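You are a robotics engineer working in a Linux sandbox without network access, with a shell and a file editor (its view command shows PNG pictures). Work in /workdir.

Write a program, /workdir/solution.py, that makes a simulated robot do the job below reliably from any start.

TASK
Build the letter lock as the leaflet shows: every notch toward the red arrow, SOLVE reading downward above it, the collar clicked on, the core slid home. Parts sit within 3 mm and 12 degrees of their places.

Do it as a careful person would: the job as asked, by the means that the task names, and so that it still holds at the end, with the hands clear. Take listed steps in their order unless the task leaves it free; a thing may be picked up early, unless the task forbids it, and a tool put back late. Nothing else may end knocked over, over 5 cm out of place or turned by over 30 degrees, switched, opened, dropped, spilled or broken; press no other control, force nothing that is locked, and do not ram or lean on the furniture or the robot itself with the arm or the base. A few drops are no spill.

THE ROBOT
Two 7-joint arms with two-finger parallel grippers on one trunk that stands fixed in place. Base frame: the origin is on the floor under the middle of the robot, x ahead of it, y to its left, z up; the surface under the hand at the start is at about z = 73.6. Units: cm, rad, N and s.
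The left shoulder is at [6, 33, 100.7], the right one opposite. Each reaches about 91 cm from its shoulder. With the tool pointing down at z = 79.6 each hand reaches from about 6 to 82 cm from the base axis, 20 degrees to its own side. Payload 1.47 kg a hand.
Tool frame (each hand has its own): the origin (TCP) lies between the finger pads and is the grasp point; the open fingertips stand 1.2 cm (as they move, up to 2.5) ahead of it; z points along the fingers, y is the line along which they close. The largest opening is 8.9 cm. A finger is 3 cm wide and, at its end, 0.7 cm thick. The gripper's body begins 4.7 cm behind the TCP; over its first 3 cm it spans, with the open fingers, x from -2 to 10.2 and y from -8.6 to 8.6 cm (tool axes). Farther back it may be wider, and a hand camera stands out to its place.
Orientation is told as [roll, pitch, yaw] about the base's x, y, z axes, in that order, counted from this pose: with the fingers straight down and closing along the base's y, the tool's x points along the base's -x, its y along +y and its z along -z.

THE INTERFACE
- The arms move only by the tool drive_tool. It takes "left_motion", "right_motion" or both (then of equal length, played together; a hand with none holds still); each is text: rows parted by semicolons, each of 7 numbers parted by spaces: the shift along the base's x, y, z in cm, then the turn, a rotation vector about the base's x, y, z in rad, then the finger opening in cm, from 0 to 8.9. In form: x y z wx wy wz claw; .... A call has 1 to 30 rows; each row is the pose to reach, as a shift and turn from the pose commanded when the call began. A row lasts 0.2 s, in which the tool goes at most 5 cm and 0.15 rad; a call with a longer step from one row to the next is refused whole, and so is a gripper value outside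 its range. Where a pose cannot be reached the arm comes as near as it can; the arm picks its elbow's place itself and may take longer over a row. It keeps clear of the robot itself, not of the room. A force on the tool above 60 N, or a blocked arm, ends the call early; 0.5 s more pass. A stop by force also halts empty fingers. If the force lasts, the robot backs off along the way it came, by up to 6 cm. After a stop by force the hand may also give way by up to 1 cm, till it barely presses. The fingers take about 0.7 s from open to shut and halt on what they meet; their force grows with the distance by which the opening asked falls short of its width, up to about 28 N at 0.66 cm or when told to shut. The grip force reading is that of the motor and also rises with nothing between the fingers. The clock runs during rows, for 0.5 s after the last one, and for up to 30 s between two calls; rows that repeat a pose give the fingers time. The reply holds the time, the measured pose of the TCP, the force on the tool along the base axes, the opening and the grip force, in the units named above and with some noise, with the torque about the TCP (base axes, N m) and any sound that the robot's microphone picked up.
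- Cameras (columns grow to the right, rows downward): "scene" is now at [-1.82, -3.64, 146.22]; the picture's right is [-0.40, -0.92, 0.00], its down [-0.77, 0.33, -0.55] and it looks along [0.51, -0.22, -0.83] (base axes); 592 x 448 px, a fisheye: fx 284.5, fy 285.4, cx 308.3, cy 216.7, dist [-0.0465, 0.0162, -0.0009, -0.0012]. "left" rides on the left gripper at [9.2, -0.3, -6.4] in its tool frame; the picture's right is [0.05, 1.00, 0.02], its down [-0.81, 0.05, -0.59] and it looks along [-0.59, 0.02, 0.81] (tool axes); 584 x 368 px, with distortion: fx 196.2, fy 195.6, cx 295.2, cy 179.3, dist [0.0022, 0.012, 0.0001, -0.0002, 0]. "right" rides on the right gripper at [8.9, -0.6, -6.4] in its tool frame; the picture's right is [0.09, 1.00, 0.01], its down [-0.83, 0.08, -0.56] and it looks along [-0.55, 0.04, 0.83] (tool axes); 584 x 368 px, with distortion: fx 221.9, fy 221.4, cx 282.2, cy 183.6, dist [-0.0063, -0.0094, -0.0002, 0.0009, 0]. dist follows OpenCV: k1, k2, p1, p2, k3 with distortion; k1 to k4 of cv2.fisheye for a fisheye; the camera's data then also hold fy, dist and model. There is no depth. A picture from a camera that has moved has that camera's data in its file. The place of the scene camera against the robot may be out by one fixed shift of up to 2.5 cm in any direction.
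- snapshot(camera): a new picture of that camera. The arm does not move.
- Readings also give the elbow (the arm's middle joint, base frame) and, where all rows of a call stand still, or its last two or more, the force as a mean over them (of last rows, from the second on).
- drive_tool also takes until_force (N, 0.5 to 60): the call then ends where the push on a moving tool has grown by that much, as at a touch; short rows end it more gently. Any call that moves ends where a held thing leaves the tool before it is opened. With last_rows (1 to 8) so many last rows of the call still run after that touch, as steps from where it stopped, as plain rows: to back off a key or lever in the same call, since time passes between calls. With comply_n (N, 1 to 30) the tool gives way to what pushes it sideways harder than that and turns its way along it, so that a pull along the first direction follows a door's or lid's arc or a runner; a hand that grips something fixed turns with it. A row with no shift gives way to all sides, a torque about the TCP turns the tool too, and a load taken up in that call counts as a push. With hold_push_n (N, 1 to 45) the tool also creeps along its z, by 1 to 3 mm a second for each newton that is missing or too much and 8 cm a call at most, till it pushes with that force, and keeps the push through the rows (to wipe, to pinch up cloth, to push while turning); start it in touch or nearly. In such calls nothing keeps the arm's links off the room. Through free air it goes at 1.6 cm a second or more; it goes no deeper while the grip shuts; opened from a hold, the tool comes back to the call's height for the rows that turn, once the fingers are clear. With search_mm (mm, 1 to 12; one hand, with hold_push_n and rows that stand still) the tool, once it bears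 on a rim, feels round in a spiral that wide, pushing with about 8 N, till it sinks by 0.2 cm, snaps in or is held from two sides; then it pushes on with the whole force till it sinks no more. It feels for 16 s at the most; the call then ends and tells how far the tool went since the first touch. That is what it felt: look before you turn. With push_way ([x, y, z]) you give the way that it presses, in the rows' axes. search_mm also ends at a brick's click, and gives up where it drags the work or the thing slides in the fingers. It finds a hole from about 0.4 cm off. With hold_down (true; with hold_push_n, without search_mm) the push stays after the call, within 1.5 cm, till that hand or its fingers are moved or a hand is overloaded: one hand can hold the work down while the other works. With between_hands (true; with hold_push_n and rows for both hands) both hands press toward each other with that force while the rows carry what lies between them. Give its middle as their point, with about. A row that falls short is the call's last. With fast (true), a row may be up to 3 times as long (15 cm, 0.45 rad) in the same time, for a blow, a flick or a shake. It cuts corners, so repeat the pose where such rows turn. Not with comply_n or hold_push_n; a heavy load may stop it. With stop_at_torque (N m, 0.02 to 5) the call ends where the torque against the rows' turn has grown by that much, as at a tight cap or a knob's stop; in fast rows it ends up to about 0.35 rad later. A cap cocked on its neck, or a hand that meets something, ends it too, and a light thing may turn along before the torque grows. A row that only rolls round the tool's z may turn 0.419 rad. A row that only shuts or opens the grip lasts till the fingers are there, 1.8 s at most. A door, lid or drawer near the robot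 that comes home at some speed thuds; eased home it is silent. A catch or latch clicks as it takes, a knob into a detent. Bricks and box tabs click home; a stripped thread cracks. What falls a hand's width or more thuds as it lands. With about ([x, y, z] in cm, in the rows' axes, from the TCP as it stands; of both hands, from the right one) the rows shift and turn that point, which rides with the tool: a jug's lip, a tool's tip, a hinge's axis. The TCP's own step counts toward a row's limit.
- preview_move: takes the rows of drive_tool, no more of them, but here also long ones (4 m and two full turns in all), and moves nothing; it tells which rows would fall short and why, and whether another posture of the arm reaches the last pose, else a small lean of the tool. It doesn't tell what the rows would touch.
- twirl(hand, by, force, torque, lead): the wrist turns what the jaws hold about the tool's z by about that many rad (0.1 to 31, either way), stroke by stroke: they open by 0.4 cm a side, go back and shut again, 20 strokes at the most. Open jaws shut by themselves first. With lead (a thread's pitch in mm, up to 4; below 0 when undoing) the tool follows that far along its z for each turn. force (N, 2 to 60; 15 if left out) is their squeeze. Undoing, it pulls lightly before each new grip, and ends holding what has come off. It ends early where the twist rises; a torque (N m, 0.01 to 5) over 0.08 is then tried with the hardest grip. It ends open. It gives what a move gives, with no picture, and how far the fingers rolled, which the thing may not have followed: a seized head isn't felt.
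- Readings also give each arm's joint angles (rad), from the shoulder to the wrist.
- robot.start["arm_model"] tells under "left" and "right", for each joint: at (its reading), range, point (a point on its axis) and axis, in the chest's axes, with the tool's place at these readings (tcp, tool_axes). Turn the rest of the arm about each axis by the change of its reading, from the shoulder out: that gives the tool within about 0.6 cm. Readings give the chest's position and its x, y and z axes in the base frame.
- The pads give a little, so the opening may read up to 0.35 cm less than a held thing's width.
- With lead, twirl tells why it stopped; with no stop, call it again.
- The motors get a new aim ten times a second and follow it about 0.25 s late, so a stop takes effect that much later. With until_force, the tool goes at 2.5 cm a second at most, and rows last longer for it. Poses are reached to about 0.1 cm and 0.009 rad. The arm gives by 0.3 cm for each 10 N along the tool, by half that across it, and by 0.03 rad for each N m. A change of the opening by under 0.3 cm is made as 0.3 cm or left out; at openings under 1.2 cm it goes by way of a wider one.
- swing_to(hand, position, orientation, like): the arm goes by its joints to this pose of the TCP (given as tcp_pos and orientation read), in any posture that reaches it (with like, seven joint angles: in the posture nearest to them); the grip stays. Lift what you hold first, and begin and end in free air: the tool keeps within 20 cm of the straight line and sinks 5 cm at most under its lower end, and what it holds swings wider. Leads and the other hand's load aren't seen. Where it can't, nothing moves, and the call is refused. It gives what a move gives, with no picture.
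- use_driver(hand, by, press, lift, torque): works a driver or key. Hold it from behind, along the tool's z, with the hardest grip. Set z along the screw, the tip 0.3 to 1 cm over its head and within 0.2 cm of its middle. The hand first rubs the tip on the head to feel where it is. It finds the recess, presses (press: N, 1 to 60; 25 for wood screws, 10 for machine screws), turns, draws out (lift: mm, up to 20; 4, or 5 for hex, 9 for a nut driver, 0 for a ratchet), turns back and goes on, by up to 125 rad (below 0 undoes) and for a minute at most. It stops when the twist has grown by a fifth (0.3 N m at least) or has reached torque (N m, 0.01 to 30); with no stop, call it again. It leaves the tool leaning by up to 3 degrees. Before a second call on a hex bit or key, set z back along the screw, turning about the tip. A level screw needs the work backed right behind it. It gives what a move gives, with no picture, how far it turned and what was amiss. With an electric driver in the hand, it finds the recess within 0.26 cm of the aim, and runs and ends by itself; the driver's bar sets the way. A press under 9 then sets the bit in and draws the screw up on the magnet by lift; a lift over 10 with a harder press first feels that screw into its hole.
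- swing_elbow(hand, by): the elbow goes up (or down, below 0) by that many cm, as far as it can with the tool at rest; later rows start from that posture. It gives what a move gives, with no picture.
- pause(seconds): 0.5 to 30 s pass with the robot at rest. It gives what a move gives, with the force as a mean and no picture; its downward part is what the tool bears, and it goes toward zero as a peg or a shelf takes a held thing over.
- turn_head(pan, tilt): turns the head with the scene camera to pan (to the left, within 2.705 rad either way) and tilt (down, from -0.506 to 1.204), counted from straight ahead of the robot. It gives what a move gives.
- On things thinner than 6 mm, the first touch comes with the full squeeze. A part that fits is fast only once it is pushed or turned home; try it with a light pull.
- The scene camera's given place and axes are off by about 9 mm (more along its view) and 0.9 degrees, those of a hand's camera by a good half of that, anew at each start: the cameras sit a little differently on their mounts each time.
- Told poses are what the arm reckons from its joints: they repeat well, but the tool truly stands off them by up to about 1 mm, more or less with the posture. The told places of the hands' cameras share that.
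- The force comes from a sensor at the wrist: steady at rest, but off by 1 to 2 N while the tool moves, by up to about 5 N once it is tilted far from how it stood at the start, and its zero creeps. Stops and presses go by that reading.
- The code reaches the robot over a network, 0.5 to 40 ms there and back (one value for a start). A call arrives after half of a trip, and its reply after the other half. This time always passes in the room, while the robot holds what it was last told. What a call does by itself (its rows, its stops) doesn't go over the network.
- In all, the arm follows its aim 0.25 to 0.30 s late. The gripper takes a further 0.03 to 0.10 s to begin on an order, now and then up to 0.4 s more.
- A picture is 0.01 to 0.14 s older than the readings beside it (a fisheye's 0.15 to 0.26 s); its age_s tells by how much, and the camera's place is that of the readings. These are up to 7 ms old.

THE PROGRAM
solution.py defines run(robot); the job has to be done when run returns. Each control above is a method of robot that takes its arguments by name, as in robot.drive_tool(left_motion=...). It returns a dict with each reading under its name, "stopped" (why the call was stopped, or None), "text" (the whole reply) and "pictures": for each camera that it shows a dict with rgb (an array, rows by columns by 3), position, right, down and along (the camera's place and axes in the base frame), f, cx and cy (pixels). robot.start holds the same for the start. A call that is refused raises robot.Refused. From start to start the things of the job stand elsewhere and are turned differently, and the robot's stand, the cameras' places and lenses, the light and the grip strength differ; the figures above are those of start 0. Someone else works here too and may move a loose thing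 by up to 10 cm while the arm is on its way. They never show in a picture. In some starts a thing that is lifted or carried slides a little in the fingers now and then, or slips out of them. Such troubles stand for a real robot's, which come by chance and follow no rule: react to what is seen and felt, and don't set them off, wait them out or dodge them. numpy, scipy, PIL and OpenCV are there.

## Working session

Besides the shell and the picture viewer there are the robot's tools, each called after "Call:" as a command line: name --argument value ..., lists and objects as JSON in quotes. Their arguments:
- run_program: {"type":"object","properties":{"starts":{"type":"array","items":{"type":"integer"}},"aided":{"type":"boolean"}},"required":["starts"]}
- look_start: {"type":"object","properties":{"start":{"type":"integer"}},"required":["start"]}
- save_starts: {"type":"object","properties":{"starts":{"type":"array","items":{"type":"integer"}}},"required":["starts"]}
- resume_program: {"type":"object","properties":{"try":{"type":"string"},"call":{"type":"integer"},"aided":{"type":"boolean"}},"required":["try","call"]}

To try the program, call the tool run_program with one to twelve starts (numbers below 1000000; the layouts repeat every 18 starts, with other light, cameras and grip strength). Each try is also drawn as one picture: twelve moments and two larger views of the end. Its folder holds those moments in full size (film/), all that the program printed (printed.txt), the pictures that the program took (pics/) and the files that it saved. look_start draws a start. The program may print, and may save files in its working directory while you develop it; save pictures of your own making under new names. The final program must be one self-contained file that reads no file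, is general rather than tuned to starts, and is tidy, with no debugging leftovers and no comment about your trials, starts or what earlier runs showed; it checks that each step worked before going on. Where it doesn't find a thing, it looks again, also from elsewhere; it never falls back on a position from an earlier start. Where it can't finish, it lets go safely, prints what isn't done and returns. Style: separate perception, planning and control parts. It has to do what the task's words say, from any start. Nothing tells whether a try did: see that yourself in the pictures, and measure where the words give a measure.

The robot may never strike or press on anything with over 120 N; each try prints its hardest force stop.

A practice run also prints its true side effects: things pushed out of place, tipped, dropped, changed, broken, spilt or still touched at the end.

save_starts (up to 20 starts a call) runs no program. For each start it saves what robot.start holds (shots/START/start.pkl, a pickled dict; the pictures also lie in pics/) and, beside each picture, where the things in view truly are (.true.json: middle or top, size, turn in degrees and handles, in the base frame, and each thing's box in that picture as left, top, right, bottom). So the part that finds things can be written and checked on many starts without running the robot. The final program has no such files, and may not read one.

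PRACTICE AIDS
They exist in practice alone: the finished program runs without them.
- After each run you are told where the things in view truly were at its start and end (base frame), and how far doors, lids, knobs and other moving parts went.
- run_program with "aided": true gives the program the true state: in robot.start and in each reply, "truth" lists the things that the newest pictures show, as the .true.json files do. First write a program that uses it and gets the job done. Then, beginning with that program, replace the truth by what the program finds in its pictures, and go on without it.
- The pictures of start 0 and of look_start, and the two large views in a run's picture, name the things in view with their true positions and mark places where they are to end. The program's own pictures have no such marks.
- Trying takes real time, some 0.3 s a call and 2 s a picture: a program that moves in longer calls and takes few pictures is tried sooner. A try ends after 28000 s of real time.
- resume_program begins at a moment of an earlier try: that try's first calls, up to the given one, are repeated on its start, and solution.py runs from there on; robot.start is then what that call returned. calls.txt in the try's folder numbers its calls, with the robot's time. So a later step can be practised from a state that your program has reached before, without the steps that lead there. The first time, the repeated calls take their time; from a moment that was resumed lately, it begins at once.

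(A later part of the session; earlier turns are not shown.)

Call:
run_program --starts '[0,1,2,3,4,5,6,7,8,9,10,11]' --aided true

```text
start 0: the program ran to its end; ended at 70 s after 49 calls; force stops 0; side effects: none; picture: runs/009_start0/film.png
truly, at the start (base frame, cm): lock stand middle [43.2, -21.5, 82.1], turned 170.0 degrees; spacer ring middle [36.8, 12.6, 75.0], turned 93.0 degrees; brass tumbler middle [46.2, 26.8, 75.1], turned 75.0 degrees; letter ring middle [37.0, -37.5, 75.6], turned 137.0 degrees; spacer ring middle [45.8, 13.5, 75.4], turned 126.0 degrees; brass tumbler middle [42.8, 22.0, 75.6], turned -101.0 degrees; letter ring middle [39.4, -53.3, 75.6], turned 53.0 degrees; spacer ring middle [26.5, -49.9, 75.4], turned 115.0 degrees; brass tumbler middle [54.0, 12.4, 75.6], turned 162.0 degrees; letter ring middle [39.2, -44.4, 75.6], turned 162.0 degrees; spacer ring middle [54.7, -1.6, 75.4], turned 174.0 degrees; brass tumbler middle [39.5, -0.2, 75.6], turned 8.0 degrees; letter ring middle [46.7, -46.1, 75.6], turned -84.0 degrees; spacer ring middle [64.5, 8.4, 75.4], turned -164.0 degrees; brass tumbler middle [70.0, 18.0, 75.6], turned -96.0 degrees; letter ring middle [52.5, -38.6, 75.6], turned -73.0 degrees
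truly, at the end (base frame, cm): lock stand middle [43.2, -21.5, 82.1], turned 170.0 degrees; spacer ring middle [36.8, 12.6, 75.0], turned 93.0 degrees; brass tumbler middle [46.2, 26.8, 75.1], turned 75.0 degrees; letter ring middle [37.0, -37.5, 75.6], turned 137.0 degrees; spacer ring middle [45.8, 13.5, 75.4], turned 126.0 degrees; brass tumbler middle [42.8, 22.0, 75.6], turned -101.0 degrees; letter ring middle [39.4, -53.3, 75.6], turned 53.0 degrees; spacer ring middle [26.5, -49.9, 75.4], turned 115.0 degrees; brass tumbler middle [54.0, 12.4, 75.6], turned 162.0 degrees; letter ring middle [39.2, -44.4, 75.6], turned 162.0 degrees; spacer ring middle [54.7, -1.6, 75.4], turned 174.0 degrees; brass tumbler middle [39.5, -0.2, 75.6], turned 8.0 degrees; letter ring middle [46.7, -46.1, 75.6], turned -84.0 degrees; spacer ring middle [64.5, 8.4, 75.4], turned -164.0 degrees; brass tumbler middle [70.0, 18.0, 75.6], turned -96.0 degrees; letter ring middle [52.5, -38.6, 75.6], turned -73.0 degrees

start 1: the program ran to its end; ended at 66 s after 49 calls; force stops 0; side effects: none; picture: runs/009_start1/film.png
truly, at the start (base frame, cm): lock stand middle [47.5, 6.6, 82.7], turned -94.0 degrees; spacer ring middle [61.9, 33.4, 76.0], turned -132.0 degrees; brass tumbler middle [35.7, 48.4, 74.8], turned 28.0 degrees; letter ring middle [33.4, -12.0, 76.1], turned -15.0 degrees; spacer ring middle [35.1, -1.4, 76.0], turned 143.0 degrees; brass tumbler middle [45.3, 23.6, 76.2], turned -156.0 degrees; letter ring middle [42.5, -30.5, 76.1], turned -84.0 degrees; spacer ring middle [33.0, 7.3, 76.0], turned -62.0 degrees; brass tumbler middle [32.3, 23.3, 76.2], turned -27.0 degrees; letter ring middle [49.0, -10.4, 76.1], turned 79.0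 degrees; spacer ring middle [63.0, 5.5, 76.0], turned 18.0 degrees; brass tumbler middle [56.0, 43.9, 76.2], turned 20.0 degrees; letter ring middle [50.6, -24.9, 76.1], turned -11.0 degrees; spacer ring middle [36.6, 18.8, 76.0], turned -38.0 degrees; brass tumbler middle [44.8, 44.0, 76.2], turned -14.0 degrees; letter ring middle [58.0, -15.0, 76.1], turned -2.0 degrees
truly, at the end (base frame, cm): lock stand middle [47.5, 6.6, 82.7], turned -94.0 degrees; spacer ring middle [61.9, 33.4, 76.0], turned -132.0 degrees; brass tumbler middle [35.7, 48.4, 74.8], turned 28.0 degrees; letter ring middle [33.4, -12.0, 76.1], turned -15.0 degrees; spacer ring middle [35.1, -1.4, 76.0], turned 143.0 degrees; brass tumbler middle [45.3, 23.6, 76.2], turned -156.0 degrees; letter ring middle [42.5, -30.5, 76.1], turned -84.0 degrees; spacer ring middle [33.0, 7.3, 76.0], turned -62.0 degrees; brass tumbler middle [32.3, 23.3, 76.2], turned -27.0 degrees; letter ring middle [49.0, -10.4, 76.1], turned 79.0 degrees; spacer ring middle [63.0, 5.5, 76.0], turned 18.0 degrees; brass tumbler middle [56.0, 43.9, 76.2], turned 20.0 degrees; letter ring middle [50.6, -24.9, 76.1], turned -11.0 degrees; spacer ring middle [36.6, 18.8, 76.0], turned -38.0 degrees; brass tumbler middle [44.8, 44.0, 76.2], turned -14.0 degrees; letter ring middle [58.0, -15.0, 76.1], turned -2.0 degrees

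start 2: the program ran to its end; ended at 69 s after 49 calls; force stops 0; side effects: none; picture: runs/009_start2/film.png
truly, at the start (base frame, cm): lock stand middle [45.5, 1.4, 83.3], turned -5.0 degrees; spacer ring middle [45.6, 17.2, 76.7], turned 95.0 degrees; brass tumbler middle [43.7, 26.5, 76.9], turned 86.0 degrees; letter ring middle [38.7, -13.7, 76.9], turned 74.0 degrees; spacer ring middle [66.5, -0.5, 76.7], turned 21.0 degrees; brass tumbler middle [67.1, 29.0, 76.9], turned 180.0 degrees; letter ring middle [47.1, -36.9, 76.9], turned 101.0 degrees; spacer ring middle [46.1, -11.4, 76.7], turned -23.0 degrees; brass tumbler middle [50.7, 39.2, 76.9], turned 67.0 degrees; letter ring middle [51.3, -29.2, 76.9], turned -164.0 degrees; spacer ring middle [73.1, 20.7, 76.7], turned -13.0 degrees; brass tumbler middle [60.6, 41.9, 75.6], turned -90.0 degrees; letter ring middle [65.3, -20.4, 76.9], turned -50.0 degrees; spacer ring middle [35.6, -29.6, 76.7], turned 165.0 degrees; brass tumbler middle [59.8, 20.3, 76.9], turned 148.0 degrees; letter ring middle [64.9, -28.7, 76.9], turned 45.0 degrees
truly, at the end (base frame, cm): lock stand middle [45.5, 1.4, 83.3], turned -5.0 degrees; spacer ring middle [45.6, 17.2, 76.7], turned 95.0 degrees; brass tumbler middle [43.7, 26.5, 76.9], turned 86.0 degrees; letter ring middle [38.7, -13.7, 76.9], turned 74.0 degrees; spacer ring middle [66.5, -0.5, 76.7], turned 21.0 degrees; brass tumbler middle [67.1, 29.0, 76.9], turned 180.0 degrees; letter ring middle [47.1, -36.9, 76.9], turned 101.0 degrees; spacer ring middle [46.1, -11.4, 76.7], turned -23.0 degrees; brass tumbler middle [50.7, 39.2, 76.9], turned 67.0 degrees; letter ring middle [51.3, -29.2, 76.9], turned -164.0 degrees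; spacer ring middle [73.1, 20.7, 76.7], turned -13.0 degrees; brass tumbler middle [60.6, 41.9, 75.6], turned -90.0 degrees; letter ring middle [65.3, -20.4, 76.9], turned -50.0 degrees; spacer ring middle [35.6, -29.6, 76.7], turned 165.0 degrees; brass tumbler middle [59.8, 20.3, 76.9], turned 148.0 degrees; letter ring middle [64.9, -28.7, 76.9], turned 45.0 degrees

start 3: the program ran to its end; ended at 68 s after 49 calls; force stops 0; side effects: none; picture: runs/009_start3/film.png
truly, at the start (base frame, cm): lock stand middle [43.9, -4.4, 82.6], turned -176.0 degrees; spacer ring middle [27.9, 9.3, 76.0], turned 176.0 degrees; brass tumbler middle [31.7, 33.9, 76.2], turned -157.0 degrees; letter ring middle [28.2, -22.9, 76.2], turned -77.0 degrees; spacer ring middle [32.3, 21.6, 76.0], turned -11.0 degrees; brass tumbler middle [24.9, 18.3, 75.9], turned 56.0 degrees; letter ring middle [53.6, -37.3, 76.2], turned 36.0 degrees; spacer ring middle [53.6, 17.9, 76.0], turned 84.0 degrees; brass tumbler middle [39.5, 17.9, 76.2], turned 130.0 degrees; letter ring middle [40.3, -20.1, 76.2], turned -72.0 degrees; spacer ring middle [28.9, 0.7, 76.0], turned 125.0 degrees; brass tumbler middle [60.1, 25.2, 75.6], turned -65.0 degrees; letter ring middle [42.3, -39.2, 76.2], turned 27.0 degrees; spacer ring middle [27.4, -38.3, 76.0], turned 15.0 degrees; brass tumbler middle [39.3, 35.0, 76.2], turned -144.0 degrees; letter ring middle [53.0, -24.2, 76.2], turned -133.0 degrees
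truly, at the end (base frame, cm): lock stand middle [43.9, -4.4, 82.6], turned -176.0 degrees; spacer ring middle [27.9, 9.3, 76.0], turned 176.0 degrees; brass tumbler middle [31.7, 33.9, 76.2], turned -157.0 degrees; letter ring middle [28.2, -22.9, 76.2], turned -77.0 degrees; spacer ring middle [32.3, 21.6, 76.0], turned -11.0 degrees; brass tumbler middle [24.9, 18.3, 75.9], turned 56.0 degrees; letter ring middle [53.6, -37.3, 76.2], turned 36.0 degrees; spacer ring middle [53.6, 17.9, 76.0], turned 84.0 degrees; brass tumbler middle [39.5, 17.9, 76.2], turned 130.0 degrees; letter ring middle [40.3, -20.1, 76.2], turned -72.0 degrees; spacer ring middle [28.9, 0.7, 76.0], turned 125.0 degrees; brass tumbler middle [60.1, 25.2, 75.6], turned -65.0 degrees; letter ring middle [42.3, -39.2, 76.2], turned 27.0 degrees; spacer ring middle [27.4, -38.3, 76.0], turned 15.0 degrees; brass tumbler middle [39.3, 35.0, 76.2], turned -144.0 degrees; letter ring middle [53.0, -24.2, 76.2], turned -133.0 degrees

start 4: the program ran to its end; ended at 68 s after 49 calls; force stops 0; side effects: none; picture: runs/009_start4/film.png
truly, at the start (base frame, cm): lock stand middle [31.7, -2.0, 82.3], turned 15.0 degrees; spacer ring middle [54.6, 13.0, 75.7], turned 125.0 degrees; brass tumbler middle [32.5, 24.3, 75.9], turned 114.0 degrees; letter ring middle [44.6, -15.2, 75.9], turned 58.0 degrees; spacer ring middle [40.6, 25.4, 75.7], turned 34.0 degrees; brass tumbler middle [33.4, 39.1, 75.5], turned 79.0 degrees; letter ring middle [30.6, -28.4, 75.9], turned -49.0 degrees; spacer ring middle [43.0, 31.6, 75.7], turned 83.0 degrees; brass tumbler middle [57.2, 22.0, 75.9], turned -16.0 degrees; letter ring middle [56.0, -20.9, 75.9], turned 137.0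 degrees; spacer ring middle [46.6, 0.5, 75.7], turned -164.0 degrees; brass tumbler middle [53.4, 31.8, 75.9], turned 123.0 degrees; letter ring middle [50.4, -29.1, 75.9], turned -106.0 degrees; spacer ring middle [28.4, -39.7, 75.7], turned -179.0 degrees; brass tumbler middle [42.9, 39.9, 74.6], turned 168.0 degrees; letter ring middle [42.4, -40.1, 75.9], turned 75.0 degrees
truly, at the end (base frame, cm): lock stand middle [31.7, -2.0, 82.3], turned 15.0 degrees; spacer ring middle [54.6, 13.0, 75.7], turned 125.0 degrees; brass tumbler middle [32.5, 24.3, 75.9], turned 114.0 degrees; letter ring middle [44.6, -15.2, 75.9], turned 58.0 degrees; spacer ring middle [40.6, 25.4, 75.7], turned 34.0 degrees; brass tumbler middle [33.4, 39.1, 75.5], turned 79.0 degrees; letter ring middle [30.6, -28.4, 75.9], turned -49.0 degrees; spacer ring middle [43.0, 31.6, 75.7], turned 83.0 degrees; brass tumbler middle [57.2, 22.0, 75.9], turned -16.0 degrees; letter ring middle [56.0, -20.9, 75.9], turned 137.0 degrees; spacer ring middle [46.6, 0.5, 75.7], turned -164.0 degrees; brass tumbler middle [53.4, 31.8, 75.9], turned 123.0 degrees; letter ring middle [50.4, -29.1, 75.9], turned -106.0 degrees; spacer ring middle [28.4, -39.7, 75.7], turned -179.0 degrees; brass tumbler middle [42.9, 39.9, 74.6], turned 168.0 degrees; letter ring middle [42.4, -40.1, 75.9], turned 75.0 degrees

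start 5: the program ran to its end; ended at 65 s after 49 calls; force stops 0; side effects: none; picture: runs/009_start5/film.png
truly, at the start (base frame, cm): lock stand middle [53.4, -18.5, 82.5], turned -63.0 degrees; spacer ring middle [37.6, 3.1, 75.7], turned -164.0 degrees; brass tumbler middle [34.0, 17.2, 75.9], turned -91.0 degrees; letter ring middle [49.6, -36.7, 75.9], turned 141.0 degrees; spacer ring middle [50.2, 2.9, 75.7], turned 175.0 degrees; brass tumbler middle [45.3, 16.5, 75.9], turned 175.0 degrees; letter ring middle [66.8, -49.9, 75.9], turned -108.0 degrees; spacer ring middle [45.3, -5.3, 75.7], turned -140.0 degrees; brass tumbler middle [65.5, 17.3, 75.9], turned 61.0 degrees; letter ring middle [56.2, -44.2, 75.9], turned -62.0 degrees; spacer ring middle [59.6, -0.2, 75.7], turned -79.0 degrees; brass tumbler middle [59.4, 8.4, 75.9], turned 120.0 degrees; letter ring middle [70.2, -39.1, 75.9], turned -16.0 degrees; spacer ring middle [42.8, 23.3, 75.7], turned 36.0 degrees; brass tumbler middle [53.6, 13.2, 75.9], turned 33.0 degrees; letter ring middle [72.6, -32.0, 75.9], turned 141.0 degrees
truly, at the end (base frame, cm): lock stand middle [53.4, -18.5, 82.5], turned -63.0 degrees; spacer ring middle [37.6, 3.1, 75.7], turned -164.0 degrees; brass tumbler middle [34.0, 17.2, 75.9], turned -91.0 degrees; letter ring middle [49.6, -36.7, 75.9], turned 141.0 degrees; spacer ring middle [50.2, 2.9, 75.7], turned 175.0 degrees; brass tumbler middle [45.3, 16.5, 75.9], turned 175.0 degrees; letter ring middle [66.8, -49.9, 75.9], turned -108.0 degrees; spacer ring middle [45.3, -5.3, 75.7], turned -140.0 degrees; brass tumbler middle [65.5, 17.3, 75.9], turned 61.0 degrees; letter ring middle [56.2, -44.2, 75.9], turned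 -62.0 degrees; spacer ring middle [59.6, -0.2, 75.7], turned -79.0 degrees; brass tumbler middle [59.4, 8.4, 75.9], turned 120.0 degrees; letter ring middle [70.2, -39.1, 75.9], turned -16.0 degrees; spacer ring middle [42.8, 23.3, 75.7], turned 36.0 degrees; brass tumbler middle [53.6, 13.2, 75.9], turned 33.0 degrees; letter ring middle [72.6, -32.0, 75.9], turned 141.0 degrees

start 6: the program ran to its end; ended at 66 s after 49 calls; force stops 0; side effects: none; picture: runs/009_start6/film.png
truly, at the start (base frame, cm): lock stand middle [40.4, 5.1, 83.5], turned 72.0 degrees; spacer ring middle [28.4, 34.4, 76.7], turned -73.0 degrees; brass tumbler middle [58.4, 29.3, 76.9], turned 27.0 degrees; letter ring middle [34.5, -23.0, 76.9], turned -128.0 degrees; spacer ring middle [51.9, 23.7, 76.7], turned 160.0 degrees; brass tumbler middle [28.5, 25.3, 76.9], turned 146.0 degrees; letter ring middle [49.6, -18.3, 76.9], turned -132.0 degrees; spacer ring middle [55.7, 37.6, 76.7], turned -72.0 degrees; brass tumbler middle [42.1, 52.1, 76.5], turned -117.0 degrees; letter ring middle [44.5, -7.3, 76.9], turned -169.0 degrees; spacer ring middle [30.4, 47.1, 76.7], turned -2.0 degrees; brass tumbler middle [47.4, 39.8, 76.9], turned 58.0 degrees; letter ring middle [60.8, -17.9, 76.9], turned -4.0 degrees; spacer ring middle [57.4, 13.9, 76.7], turned -120.0 degrees; brass tumbler middle [56.6, 45.4, 76.9], turned 6.0 degrees; letter ring middle [60.7, -5.1, 76.9], turned 176.0 degrees
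truly, at the end (base frame, cm): lock stand middle [40.4, 5.1, 83.5], turned 72.0 degrees; spacer ring middle [28.4, 34.4, 76.7], turned -73.0 degrees; brass tumbler middle [58.4, 29.3, 76.9], turned 27.0 degrees; letter ring middle [34.5, -23.0, 76.9], turned -128.0 degrees; spacer ring middle [51.9, 23.7, 76.7], turned 160.0 degrees; brass tumbler middle [28.5, 25.3, 76.9], turned 146.0 degrees; letter ring middle [49.6, -18.3, 76.9], turned -132.0 degrees; spacer ring middle [55.7, 37.6, 76.7], turned -72.0 degrees; brass tumbler middle [42.1, 52.1, 76.5], turned -117.0 degrees; letter ring middle [44.5, -7.3, 76.9], turned -169.0 degrees; spacer ring middle [30.4, 47.1, 76.7], turned -2.0 degrees; brass tumbler middle [47.4, 39.8, 76.9], turned 58.0 degrees; letter ring middle [60.8, -17.9, 76.9], turned -4.0 degrees; spacer ring middle [57.4, 13.9, 76.7], turned -120.0 degrees; brass tumbler middle [56.6, 45.4, 76.9], turned 6.0 degrees; letter ring middle [60.7, -5.1, 76.9], turned 176.0 degrees

start 7: the program ran to its end; ended at 61 s after 49 calls; force stops 0; side effects: none; picture: runs/009_start7/film.png
truly, at the start (base frame, cm): lock stand middle [55.9, -16.3, 82.8], turned -2.0 degrees; spacer ring middle [36.9, -7.6, 76.3], turned -98.0 degrees; brass tumbler middle [39.9, 8.3, 76.5], turned -33.0 degrees; letter ring middle [70.3, -39.9, 76.4], turned 98.0 degrees; spacer ring middle [42.1, -22.4, 76.3], turned -105.0 degrees; brass tumbler middle [34.3, 1.0, 76.5], turned 24.0 degrees; letter ring middle [51.4, -48.5, 76.4], turned 2.0 degrees; spacer ring middle [62.2, -51.1, 76.3], turned -97.0 degrees; brass tumbler middle [39.6, 20.2, 76.5], turned 172.0 degrees; letter ring middle [56.1, -31.9, 76.4], turned -93.0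 degrees; spacer ring middle [68.8, -16.8, 76.3], turned -65.0 degrees; brass tumbler middle [62.0, 4.1, 76.5], turned 5.0 degrees; letter ring middle [58.4, -39.1, 76.4], turned 119.0 degrees; spacer ring middle [62.9, 21.6, 75.8], turned 94.0 degrees; brass tumbler middle [54.3, 12.2, 76.5], turned -150.0 degrees; letter ring middle [66.2, -29.1, 76.4], turned -110.0 degrees
truly, at the end (base frame, cm): lock stand middle [55.9, -16.3, 82.8], turned -2.0 degrees; spacer ring middle [36.9, -7.6, 76.3], turned -98.0 degrees; brass tumbler middle [39.9, 8.3, 76.5], turned -33.0 degrees; letter ring middle [70.3, -39.9, 76.4], turned 98.0 degrees; spacer ring middle [42.1, -22.4, 76.3], turned -105.0 degrees; brass tumbler middle [34.3, 1.0, 76.5], turned 24.0 degrees; letter ring middle [51.4, -48.5, 76.4], turned 2.0 degrees; spacer ring middle [62.2, -51.1, 76.3], turned -97.0 degrees; brass tumbler middle [39.6, 20.2, 76.5], turned 172.0 degrees; letter ring middle [56.1, -31.9, 76.4], turned -93.0 degrees; spacer ring middle [68.8, -16.8, 76.3], turned -65.0 degrees; brass tumbler middle [62.0, 4.1, 76.5], turned 5.0 degrees; letter ring middle [58.4, -39.1, 76.4], turned 119.0 degrees; spacer ring middle [62.9, 21.6, 75.8], turned 94.0 degrees; brass tumbler middle [54.3, 12.2, 76.5], turned -150.0 degrees; letter ring middle [66.2, -29.1, 76.4], turned -110.0 degrees

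start 8: the program ran to its end; ended at 69 s after 49 calls; force stops 0; side effects: none; picture: runs/009_start8/film.png
truly, at the start (base frame, cm): lock stand middle [63.0, -9.5, 81.9], turned 56.0 degrees; spacer ring middle [52.6, 12.9, 75.0], turned -172.0 degrees; brass tumbler middle [72.0, 19.5, 74.9], turned -93.0 degrees; letter ring middle [80.1, -34.5, 75.2], turned -80.0 degrees; spacer ring middle [47.0, 24.9, 75.0], turned 65.0 degrees; brass tumbler middle [39.9, 12.2, 75.2], turned -4.0 degrees; letter ring middle [71.9, -45.7, 75.2], turned -14.0 degrees; spacer ring middle [64.4, 3.8, 75.0], turned 47.0 degrees; brass tumbler middle [73.3, 0.4, 75.2], turned 75.0 degrees; letter ring middle [58.2, -25.9, 75.2], turned 115.0 degrees; spacer ring middle [56.6, 21.9, 75.0], turned -45.0 degrees; brass tumbler middle [55.4, 28.8, 75.2], turned 4.0 degrees; letter ring middle [67.5, -36.1, 75.2], turned -6.0 degrees; spacer ring middle [52.4, -20.0, 75.0], turned -100.0 degrees; brass tumbler middle [41.1, 28.0, 74.7], turned 105.0 degrees; letter ring middle [79.8, -22.4, 75.2], turned -148.0 degrees
truly, at the end (base frame, cm): lock stand middle [63.0, -9.5, 81.9], turned 56.0 degrees; spacer ring middle [52.6, 12.9, 75.0], turned -172.0 degrees; brass tumbler middle [72.0, 19.5, 74.9], turned -93.0 degrees; letter ring middle [80.1, -34.5, 75.2], turned -80.0 degrees; spacer ring middle [47.0, 24.9, 75.0], turned 65.0 degrees; brass tumbler middle [39.9, 12.2, 75.2], turned -4.0 degrees; letter ring middle [71.9, -45.7, 75.2], turned -14.0 degrees; spacer ring middle [64.4, 3.8, 75.0], turned 47.0 degrees; brass tumbler middle [73.3, 0.4, 75.2], turned 75.0 degrees; letter ring middle [58.2, -25.9, 75.2], turned 115.0 degrees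; spacer ring middle [56.6, 21.9, 75.0], turned -45.0 degrees; brass tumbler middle [55.4, 28.8, 75.2], turned 4.0 degrees; letter ring middle [67.5, -36.1, 75.2], turned -6.0 degrees; spacer ring middle [52.4, -20.0, 75.0], turned -100.0 degrees; brass tumbler middle [41.1, 28.0, 74.7], turned 105.0 degrees; letter ring middle [79.8, -22.4, 75.2], turned -148.0 degrees

start 9: the program ran to its end; ended at 67 s after 49 calls; force stops 0; side effects: none; picture: runs/009_start9/film.png
truly, at the start (base frame, cm): lock stand middle [38.8, -1.3, 83.6], turned 72.0 degrees; spacer ring middle [36.9, 10.1, 76.7], turned -48.0 degrees; brass tumbler middle [35.9, 20.0, 76.9], turned 139.0 degrees; letter ring middle [30.3, -23.3, 76.9], turned -93.0 degrees; spacer ring middle [35.2, -40.3, 76.7], turned 139.0 degrees; brass tumbler middle [57.1, 27.9, 76.9], turned -106.0 degrees; letter ring middle [42.6, -31.7, 76.9], turned 8.0 degrees; spacer ring middle [35.4, 29.3, 76.7], turned -42.0 degrees; brass tumbler middle [50.4, 37.5, 76.9], turned 138.0 degrees; letter ring middle [43.0, -24.7, 76.9], turned 63.0 degrees; spacer ring middle [69.2, 25.4, 76.4], turned -149.0 degrees; brass tumbler middle [62.4, 15.9, 76.9], turned -77.0 degrees; letter ring middle [55.9, -31.4, 76.9], turned -110.0 degrees; spacer ring middle [52.5, 12.7, 76.7], turned -4.0 degrees; brass tumbler middle [54.0, 21.9, 76.9], turned 150.0 degrees; letter ring middle [55.0, -21.9, 76.9], turned -38.0 degrees
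truly, at the end (base frame, cm): lock stand middle [38.8, -1.3, 83.6], turned 72.0 degrees; spacer ring middle [36.9, 10.1, 76.7], turned -48.0 degrees; brass tumbler middle [35.9, 20.0, 76.9], turned 139.0 degrees; letter ring middle [30.3, -23.3, 76.9], turned -93.0 degrees; spacer ring middle [35.2, -40.3, 76.7], turned 139.0 degrees; brass tumbler middle [57.1, 27.9, 76.9], turned -106.0 degrees; letter ring middle [42.6, -31.7, 76.9], turned 8.0 degrees; spacer ring middle [35.4, 29.3, 76.7], turned -42.0 degrees; brass tumbler middle [50.4, 37.5, 76.9], turned 138.0 degrees; letter ring middle [43.0, -24.7, 76.9], turned 63.0 degrees; spacer ring middle [69.2, 25.4, 76.4], turned -149.0 degrees; brass tumbler middle [62.4, 15.9, 76.9], turned -77.0 degrees; letter ring middle [55.9, -31.4, 76.9], turned -110.0 degrees; spacer ring middle [52.5, 12.7, 76.7], turned -4.0 degrees; brass tumbler middle [54.0, 21.9, 76.9], turned 150.0 degrees; letter ring middle [55.0, -21.9, 76.9], turned -38.0 degrees

start 10: the program ran to its end; ended at 69 s after 49 calls; force stops 0; side effects: none; picture: runs/009_start10/film.png
truly, at the start (base frame, cm): lock stand middle [50.9, 0.6, 82.8], turned -91.0 degrees; spacer ring middle [38.7, -6.9, 76.3], turned 44.0 degrees; brass tumbler middle [39.5, 44.9, 75.2], turned -90.0 degrees; letter ring middle [42.8, -17.3, 76.5], turned 160.0 degrees; spacer ring middle [38.9, 20.8, 76.3], turned 60.0 degrees; brass tumbler middle [41.3, 5.3, 76.5], turned -35.0 degrees; letter ring middle [67.4, -21.9, 76.5], turned 56.0 degrees; spacer ring middle [48.3, 12.4, 76.3], turned 73.0 degrees; brass tumbler middle [57.3, 40.6, 76.5], turned -7.0 degrees; letter ring middle [43.4, -34.4, 76.5], turned 175.0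 degrees; spacer ring middle [63.9, 3.6, 76.3], turned 50.0 degrees; brass tumbler middle [65.8, 34.7, 76.5], turned -175.0 degrees; letter ring middle [58.7, -31.3, 76.5], turned 179.0 degrees; spacer ring middle [57.5, 30.2, 76.3], turned -23.0 degrees; brass tumbler middle [40.9, 28.7, 76.5], turned 121.0 degrees; letter ring middle [54.7, -15.9, 76.5], turned -104.0 degrees
truly, at the end (base frame, cm): lock stand middle [50.9, 0.6, 82.8], turned -91.0 degrees; spacer ring middle [38.7, -6.9, 76.3], turned 44.0 degrees; brass tumbler middle [39.5, 44.9, 75.2], turned -90.0 degrees; letter ring middle [42.8, -17.3, 76.5], turned 160.0 degrees; spacer ring middle [38.9, 20.8, 76.3], turned 60.0 degrees; brass tumbler middle [41.3, 5.3, 76.5], turned -35.0 degrees; letter ring middle [67.4, -21.9, 76.5], turned 56.0 degrees; spacer ring middle [48.3, 12.4, 76.3], turned 73.0 degrees; brass tumbler middle [57.3, 40.6, 76.5], turned -7.0 degrees; letter ring middle [43.4, -34.4, 76.5], turned 175.0 degrees; spacer ring middle [63.9, 3.6, 76.3], turned 50.0 degrees; brass tumbler middle [65.8, 34.7, 76.5], turned -175.0 degrees; letter ring middle [58.7, -31.3, 76.5], turned 179.0 degrees; spacer ring middle [57.5, 30.2, 76.3], turned -23.0 degrees; brass tumbler middle [40.9, 28.7, 76.5], turned 121.0 degrees; letter ring middle [54.7, -15.9, 76.5], turned -104.0 degrees

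start 11: the program ran to its end; ended at 68 s after 49 calls; force stops 0; side effects: none; picture: runs/009_start11/film.png
truly, at the start (base frame, cm): lock stand middle [44.5, 7.6, 81.5], turned -86.0 degrees; spacer ring middle [40.7, 31.4, 74.9], turned -38.0 degrees; brass tumbler middle [31.1, 49.2, 73.8], turned 9.0 degrees; letter ring middle [35.5, -13.2, 75.1], turned 161.0 degrees; spacer ring middle [27.4, 29.9, 74.9], turned 8.0 degrees; brass tumbler middle [24.8, 41.3, 75.1], turned 71.0 degrees; letter ring middle [50.0, -15.4, 75.1], turned 165.0 degrees; spacer ring middle [38.9, 24.4, 74.9], turned -83.0 degrees; brass tumbler middle [58.4, 19.4, 75.1], turned 90.0 degrees; letter ring middle [43.8, -30.6, 75.1], turned 61.0 degrees; spacer ring middle [39.8, 39.5, 74.9], turned -143.0 degrees; brass tumbler middle [51.8, 31.4, 75.1], turned 94.0 degrees; letter ring middle [59.6, -17.4, 75.1], turned -59.0 degrees; spacer ring middle [55.0, -25.8, 74.9], turned -110.0 degrees; brass tumbler middle [56.0, 45.1, 74.8], turned -25.0 degrees; letter ring middle [56.2, -6.5, 75.1], turned -62.0 degrees
truly, at the end (base frame, cm): lock stand middle [44.5, 7.6, 81.5], turned -86.0 degrees; spacer ring middle [40.7, 31.4, 74.9], turned -38.0 degrees; brass tumbler middle [31.1, 49.2, 73.8], turned 9.0 degrees; letter ring middle [35.5, -13.2, 75.1], turned 161.0 degrees; spacer ring middle [27.4, 29.9, 74.9], turned 8.0 degrees; brass tumbler middle [24.8, 41.3, 75.1], turned 71.0 degrees; letter ring middle [50.0, -15.4, 75.1], turned 165.0 degrees; spacer ring middle [38.9, 24.4, 74.9], turned -83.0 degrees; brass tumbler middle [58.4, 19.4, 75.1], turned 90.0 degrees; letter ring middle [43.8, -30.6, 75.1], turned 61.0 degrees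; spacer ring middle [39.8, 39.5, 74.9], turned -143.0 degrees; brass tumbler middle [51.8, 31.4, 75.1], turned 94.0 degrees; letter ring middle [59.6, -17.4, 75.1], turned -59.0 degrees; spacer ring middle [55.0, -25.8, 74.9], turned -110.0 degrees; brass tumbler middle [56.0, 45.1, 74.8], turned -25.0 degrees; letter ring middle [56.2, -6.5, 75.1], turned -62.0 degrees
```

Call:
run_program --starts '[12,13,14,15,16,17]' --aided true

```text
start 12: the program ran to its end; ended at 68 s after 49 calls; force stops 0; side effects: none; picture: runs/010_start12/film.png
truly, at the start (base frame, cm): lock stand middle [41.1, -15.2, 81.8], turned -14.0 degrees; spacer ring middle [29.9, -52.4, 74.9], turned 108.0 degrees; brass tumbler middle [40.8, 7.4, 75.1], turned 124.0 degrees; letter ring middle [32.7, -35.8, 75.1], turned 132.0 degrees; spacer ring middle [64.4, -18.2, 74.9], turned 166.0 degrees; brass tumbler middle [42.9, 15.7, 75.1], turned -103.0 degrees; letter ring middle [38.8, -45.2, 75.1], turned 132.0 degrees; spacer ring middle [54.6, 20.7, 74.9], turned 101.0 degrees; brass tumbler middle [44.1, 25.1, 74.7], turned 132.0 degrees; letter ring middle [43.2, -35.8, 75.1], turned 40.0 degrees; spacer ring middle [51.5, -19.8, 74.9], turned 114.0 degrees; brass tumbler middle [52.4, -4.5, 75.1], turned 132.0 degrees; letter ring middle [49.9, -52.4, 75.1], turned -80.0 degrees; spacer ring middle [71.2, 13.2, 74.9], turned -149.0 degrees; brass tumbler middle [65.7, -2.5, 75.1], turned 99.0 degrees; letter ring middle [60.3, -40.7, 75.1], turned -58.0 degrees
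truly, at the end (base frame, cm): lock stand middle [41.1, -15.2, 81.8], turned -14.0 degrees; spacer ring middle [29.9, -52.4, 74.9], turned 108.0 degrees; brass tumbler middle [40.8, 7.4, 75.1], turned 124.0 degrees; letter ring middle [32.7, -35.8, 75.1], turned 132.0 degrees; spacer ring middle [64.4, -18.2, 74.9], turned 166.0 degrees; brass tumbler middle [42.9, 15.7, 75.1], turned -103.0 degrees; letter ring middle [38.8, -45.2, 75.1], turned 132.0 degrees; spacer ring middle [54.6, 20.7, 74.9], turned 101.0 degrees; brass tumbler middle [44.1, 25.1, 74.7], turned 132.0 degrees; letter ring middle [43.2, -35.8, 75.1], turned 40.0 degrees; spacer ring middle [51.5, -19.8, 74.9], turned 114.0 degrees; brass tumbler middle [52.4, -4.5, 75.1], turned 132.0 degrees; letter ring middle [49.9, -52.4, 75.1], turned -80.0 degrees; spacer ring middle [71.2, 13.2, 74.9], turned -149.0 degrees; brass tumbler middle [65.7, -2.5, 75.1], turned 99.0 degrees; letter ring middle [60.3, -40.7, 75.1], turned -58.0 degrees

start 13: the program ran to its end; ended at 66 s after 49 calls; force stops 0; side effects: none; picture: runs/010_start13/film.png
truly, at the start (base frame, cm): lock stand middle [52.1, 12.5, 83.0], turned -83.0 degrees; spacer ring middle [35.5, 24.1, 76.1], turned -157.0 degrees; brass tumbler middle [52.9, 30.9, 76.3], turned 160.0 degrees; letter ring middle [41.5, -5.3, 76.3], turned 61.0 degrees; spacer ring middle [64.0, 37.5, 76.1], turned 51.0 degrees; brass tumbler middle [40.6, 50.8, 76.3], turned 52.0 degrees; letter ring middle [46.6, -14.9, 76.3], turned 158.0 degrees; spacer ring middle [47.9, 25.4, 76.1], turned -155.0 degrees; brass tumbler middle [51.8, 49.4, 76.3], turned -130.0 degrees; letter ring middle [66.1, -13.8, 76.3], turned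 5.0 degrees; spacer ring middle [50.3, -25.3, 76.1], turned 73.0 degrees; brass tumbler middle [52.0, 42.3, 76.3], turned -83.0 degrees; letter ring middle [60.2, -23.4, 76.3], turned 66.0 degrees; spacer ring middle [63.8, 31.0, 76.1], turned 153.0 degrees; brass tumbler middle [59.7, 47.2, 76.3], turned -114.0 degrees; letter ring middle [63.2, -6.1, 76.3], turned -65.0 degrees
truly, at the end (base frame, cm): lock stand middle [52.1, 12.5, 83.0], turned -83.0 degrees; spacer ring middle [35.5, 24.1, 76.1], turned -157.0 degrees; brass tumbler middle [52.9, 30.9, 76.3], turned 160.0 degrees; letter ring middle [41.5, -5.3, 76.3], turned 61.0 degrees; spacer ring middle [64.0, 37.5, 76.1], turned 51.0 degrees; brass tumbler middle [40.6, 50.8, 76.3], turned 52.0 degrees; letter ring middle [46.6, -14.9, 76.3], turned 158.0 degrees; spacer ring middle [47.9, 25.4, 76.1], turned -155.0 degrees; brass tumbler middle [51.8, 49.4, 76.3], turned -130.0 degrees; letter ring middle [66.1, -13.8, 76.3], turned 5.0 degrees; spacer ring middle [50.3, -25.3, 76.1], turned 73.0 degrees; brass tumbler middle [52.0, 42.3, 76.3], turned -83.0 degrees; letter ring middle [60.2, -23.4, 76.3], turned 66.0 degrees; spacer ring middle [63.8, 31.0, 76.1], turned 153.0 degrees; brass tumbler middle [59.7, 47.2, 76.3], turned -114.0 degrees; letter ring middle [63.2, -6.1, 76.3], turned -65.0 degrees

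start 14: the program ran to its end; ended at 67 s after 49 calls; force stops 0; side effects: none; picture: runs/010_start14/film.png
truly, at the start (base frame, cm): lock stand middle [43.3, -3.3, 83.5], turned -84.0 degrees; spacer ring middle [56.4, 12.8, 76.6], turned 17.0 degrees; brass tumbler middle [46.5, 25.9, 76.8], turned 80.0 degrees; letter ring middle [37.4, -21.4, 76.8], turned 171.0 degrees; spacer ring middle [32.9, -44.0, 76.6], turned 30.0 degrees; brass tumbler middle [51.7, 22.9, 76.8], turned -5.0 degrees; letter ring middle [37.2, -30.4, 76.8], turned -150.0 degrees; spacer ring middle [43.7, 15.6, 76.6], turned 103.0 degrees; brass tumbler middle [44.9, 7.4, 76.8], turned 163.0 degrees; letter ring middle [53.4, -22.3, 76.8], turned 95.0 degrees; spacer ring middle [66.8, 28.4, 76.6], turned -159.0 degrees; brass tumbler middle [60.6, 36.3, 76.1], turned 65.0 degrees; letter ring middle [62.1, -29.2, 76.8], turned 164.0 degrees; spacer ring middle [76.5, 15.0, 76.4], turned -103.0 degrees; brass tumbler middle [72.9, 8.7, 76.8], turned -60.0 degrees; letter ring middle [50.6, -43.8, 76.8], turned 158.0 degrees
truly, at the end (base frame, cm): lock stand middle [43.3, -3.3, 83.5], turned -84.0 degrees; spacer ring middle [56.4, 12.8, 76.6], turned 17.0 degrees; brass tumbler middle [46.5, 25.9, 76.8], turned 80.0 degrees; letter ring middle [37.4, -21.4, 76.8], turned 171.0 degrees; spacer ring middle [32.9, -44.0, 76.6], turned 30.0 degrees; brass tumbler middle [51.7, 22.9, 76.8], turned -5.0 degrees; letter ring middle [37.2, -30.4, 76.8], turned -150.0 degrees; spacer ring middle [43.7, 15.6, 76.6], turned 103.0 degrees; brass tumbler middle [44.9, 7.4, 76.8], turned 163.0 degrees; letter ring middle [53.4, -22.3, 76.8], turned 95.0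 degrees; spacer ring middle [66.8, 28.4, 76.6], turned -159.0 degrees; brass tumbler middle [60.6, 36.3, 76.1], turned 65.0 degrees; letter ring middle [62.1, -29.2, 76.8], turned 164.0 degrees; spacer ring middle [76.5, 15.0, 76.4], turned -103.0 degrees; brass tumbler middle [72.9, 8.7, 76.8], turned -60.0 degrees; letter ring middle [50.6, -43.8, 76.8], turned 158.0 degrees

start 15: the program ran to its end; ended at 65 s after 49 calls; force stops 0; side effects: none; picture: runs/010_start15/film.png
truly, at the start (base frame, cm): lock stand middle [45.4, -9.3, 83.0], turned -54.0 degrees; spacer ring middle [60.0, -5.5, 76.4], turned 63.0 degrees; brass tumbler middle [30.8, 10.7, 76.6], turned 17.0 degrees; letter ring middle [45.0, -25.7, 76.6], turned 64.0 degrees; spacer ring middle [36.3, 22.7, 76.4], turned -144.0 degrees; brass tumbler middle [43.9, 16.3, 76.6], turned -29.0 degrees; letter ring middle [49.7, -38.5, 76.6], turned 55.0 degrees; spacer ring middle [67.2, -11.2, 76.4], turned -74.0 degrees; brass tumbler middle [54.6, 15.6, 76.6], turned -93.0 degrees; letter ring middle [69.8, -28.1, 76.6], turned 120.0 degrees; spacer ring middle [64.3, 20.4, 75.1], turned 12.0 degrees; brass tumbler middle [55.6, 26.4, 76.6], turned -13.0 degrees; letter ring middle [64.1, -33.6, 76.6], turned 74.0 degrees; spacer ring middle [49.3, 8.1, 76.4], turned -30.0 degrees; brass tumbler middle [45.4, 26.5, 76.6], turned -163.0 degrees; letter ring middle [62.2, -24.7, 76.6], turned -89.0 degrees
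truly, at the end (base frame, cm): lock stand middle [45.4, -9.3, 83.0], turned -54.0 degrees; spacer ring middle [60.0, -5.5, 76.4], turned 63.0 degrees; brass tumbler middle [30.8, 10.7, 76.6], turned 17.0 degrees; letter ring middle [45.0, -25.7, 76.6], turned 64.0 degrees; spacer ring middle [36.3, 22.7, 76.4], turned -144.0 degrees; brass tumbler middle [43.9, 16.3, 76.6], turned -29.0 degrees; letter ring middle [49.7, -38.5, 76.6], turned 55.0 degrees; spacer ring middle [67.2, -11.2, 76.4], turned -74.0 degrees; brass tumbler middle [54.6, 15.6, 76.6], turned -93.0 degrees; letter ring middle [69.8, -28.1, 76.6], turned 120.0 degrees; spacer ring middle [64.3, 20.4, 75.1], turned 12.0 degrees; brass tumbler middle [55.6, 26.4, 76.6], turned -13.0 degrees; letter ring middle [64.1, -33.6, 76.6], turned 74.0 degrees; spacer ring middle [49.3, 8.1, 76.4], turned -30.0 degrees; brass tumbler middle [45.4, 26.5, 76.6], turned -163.0 degrees; letter ring middle [62.2, -24.7, 76.6], turned -89.0 degrees

start 16: the program ran to its end; ended at 70 s after 49 calls; force stops 0; side effects: none; picture: runs/010_start16/film.png
truly, at the start (base frame, cm): lock stand middle [42.1, 1.3, 83.3], turned 106.0 degrees; spacer ring middle [31.5, 24.6, 76.3], turned -113.0 degrees; brass tumbler middle [34.7, 38.3, 76.8], turned 155.0 degrees; letter ring middle [51.9, -32.5, 76.8], turned -67.0 degrees; spacer ring middle [28.3, -1.0, 76.3], turned 44.0 degrees; brass tumbler middle [40.2, 16.8, 76.8], turned 174.0 degrees; letter ring middle [39.5, -31.9, 76.8], turned -133.0 degrees; spacer ring middle [29.1, -24.8, 76.6], turned 83.0 degrees; brass tumbler middle [51.9, 19.8, 76.8], turned -24.0 degrees; letter ring middle [38.0, -17.0, 76.8], turned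 -178.0 degrees; spacer ring middle [70.3, 27.4, 75.3], turned -172.0 degrees; brass tumbler middle [53.8, 0.3, 76.8], turned 178.0 degrees; letter ring middle [32.4, -34.0, 76.8], turned -35.0 degrees; spacer ring middle [40.3, 29.2, 76.6], turned -53.0 degrees; brass tumbler middle [48.1, 45.5, 75.5], turned 170.0 degrees; letter ring middle [54.1, -19.4, 76.8], turned -159.0 degrees
truly, at the end (base frame, cm): lock stand middle [42.1, 1.3, 83.3], turned 106.0 degrees; spacer ring middle [31.5, 24.6, 76.3], turned -113.0 degrees; brass tumbler middle [34.7, 38.3, 76.8], turned 155.0 degrees; letter ring middle [51.9, -32.5, 76.8], turned -67.0 degrees; spacer ring middle [28.3, -1.0, 76.3], turned 44.0 degrees; brass tumbler middle [40.2, 16.8, 76.8], turned 174.0 degrees; letter ring middle [39.5, -31.9, 76.8], turned -133.0 degrees; spacer ring middle [29.1, -24.8, 76.6], turned 83.0 degrees; brass tumbler middle [51.9, 19.8, 76.8], turned -24.0 degrees; letter ring middle [38.0, -17.0, 76.8], turned -178.0 degrees; spacer ring middle [70.3, 27.4, 75.3], turned -172.0 degrees; brass tumbler middle [53.8, 0.3, 76.8], turned 178.0 degrees; letter ring middle [32.4, -34.0, 76.8], turned -35.0 degrees; spacer ring middle [40.3, 29.2, 76.6], turned -53.0 degrees; brass tumbler middle [48.1, 45.5, 75.5], turned 170.0 degrees; letter ring middle [54.1, -19.4, 76.8], turned -159.0 degrees

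start 17: the program ran to its end; ended at 63 s after 49 calls; force stops 0; side effects: none; picture: runs/010_start17/film.png
truly, at the start (base frame, cm): lock stand middle [63.5, -5.7, 83.0], turned -83.0 degrees; spacer ring middle [36.1, -9.3, 75.9], turned -94.0 degrees; brass tumbler middle [39.2, 27.4, 76.2], turned -149.0 degrees; letter ring middle [55.3, -22.1, 76.2], turned -152.0 degrees; spacer ring middle [40.4, 0.0, 76.0], turned 155.0 degrees; brass tumbler middle [48.4, 19.6, 76.2], turned 50.0 degrees; letter ring middle [38.1, -40.8, 76.2], turned 70.0 degrees; spacer ring middle [45.7, 8.4, 76.0], turned -91.0 degrees; brass tumbler middle [57.8, 36.0, 76.2], turned 62.0 degrees; letter ring middle [42.4, -30.8, 76.2], turned 79.0 degrees; spacer ring middle [38.0, 19.4, 76.0], turned -92.0 degrees; brass tumbler middle [38.6, 38.9, 75.9], turned -176.0 degrees; letter ring middle [48.6, -39.9, 76.2], turned 118.0 degrees; spacer ring middle [60.9, 11.9, 76.0], turned 38.0 degrees; brass tumbler middle [67.1, 23.6, 76.2], turned -50.0 degrees; letter ring middle [64.9, -28.6, 76.2], turned -55.0 degrees
truly, at the end (base frame, cm): lock stand middle [63.5, -5.7, 83.0], turned -83.0 degrees; spacer ring middle [36.1, -9.3, 75.9], turned -94.0 degrees; brass tumbler middle [39.2, 27.4, 76.2], turned -149.0 degrees; letter ring middle [55.3, -22.1, 76.2], turned -152.0 degrees; spacer ring middle [40.4, 0.0, 76.0], turned 155.0 degrees; brass tumbler middle [48.4, 19.6, 76.2], turned 50.0 degrees; letter ring middle [38.1, -40.8, 76.2], turned 70.0 degrees; spacer ring middle [45.7, 8.4, 76.0], turned -91.0 degrees; brass tumbler middle [57.8, 36.0, 76.2], turned 62.0 degrees; letter ring middle [42.4, -30.8, 76.2], turned 79.0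 degrees; spacer ring middle [38.0, 19.4, 76.0], turned -92.0 degrees; brass tumbler middle [38.6, 38.9, 75.9], turned -176.0 degrees; letter ring middle [48.6, -39.9, 76.2], turned 118.0 degrees; spacer ring middle [60.9, 11.9, 76.0], turned 38.0 degrees; brass tumbler middle [67.1, 23.6, 76.2], turned -50.0 degrees; letter ring middle [64.9, -28.6, 76.2], turned -55.0 degrees
```

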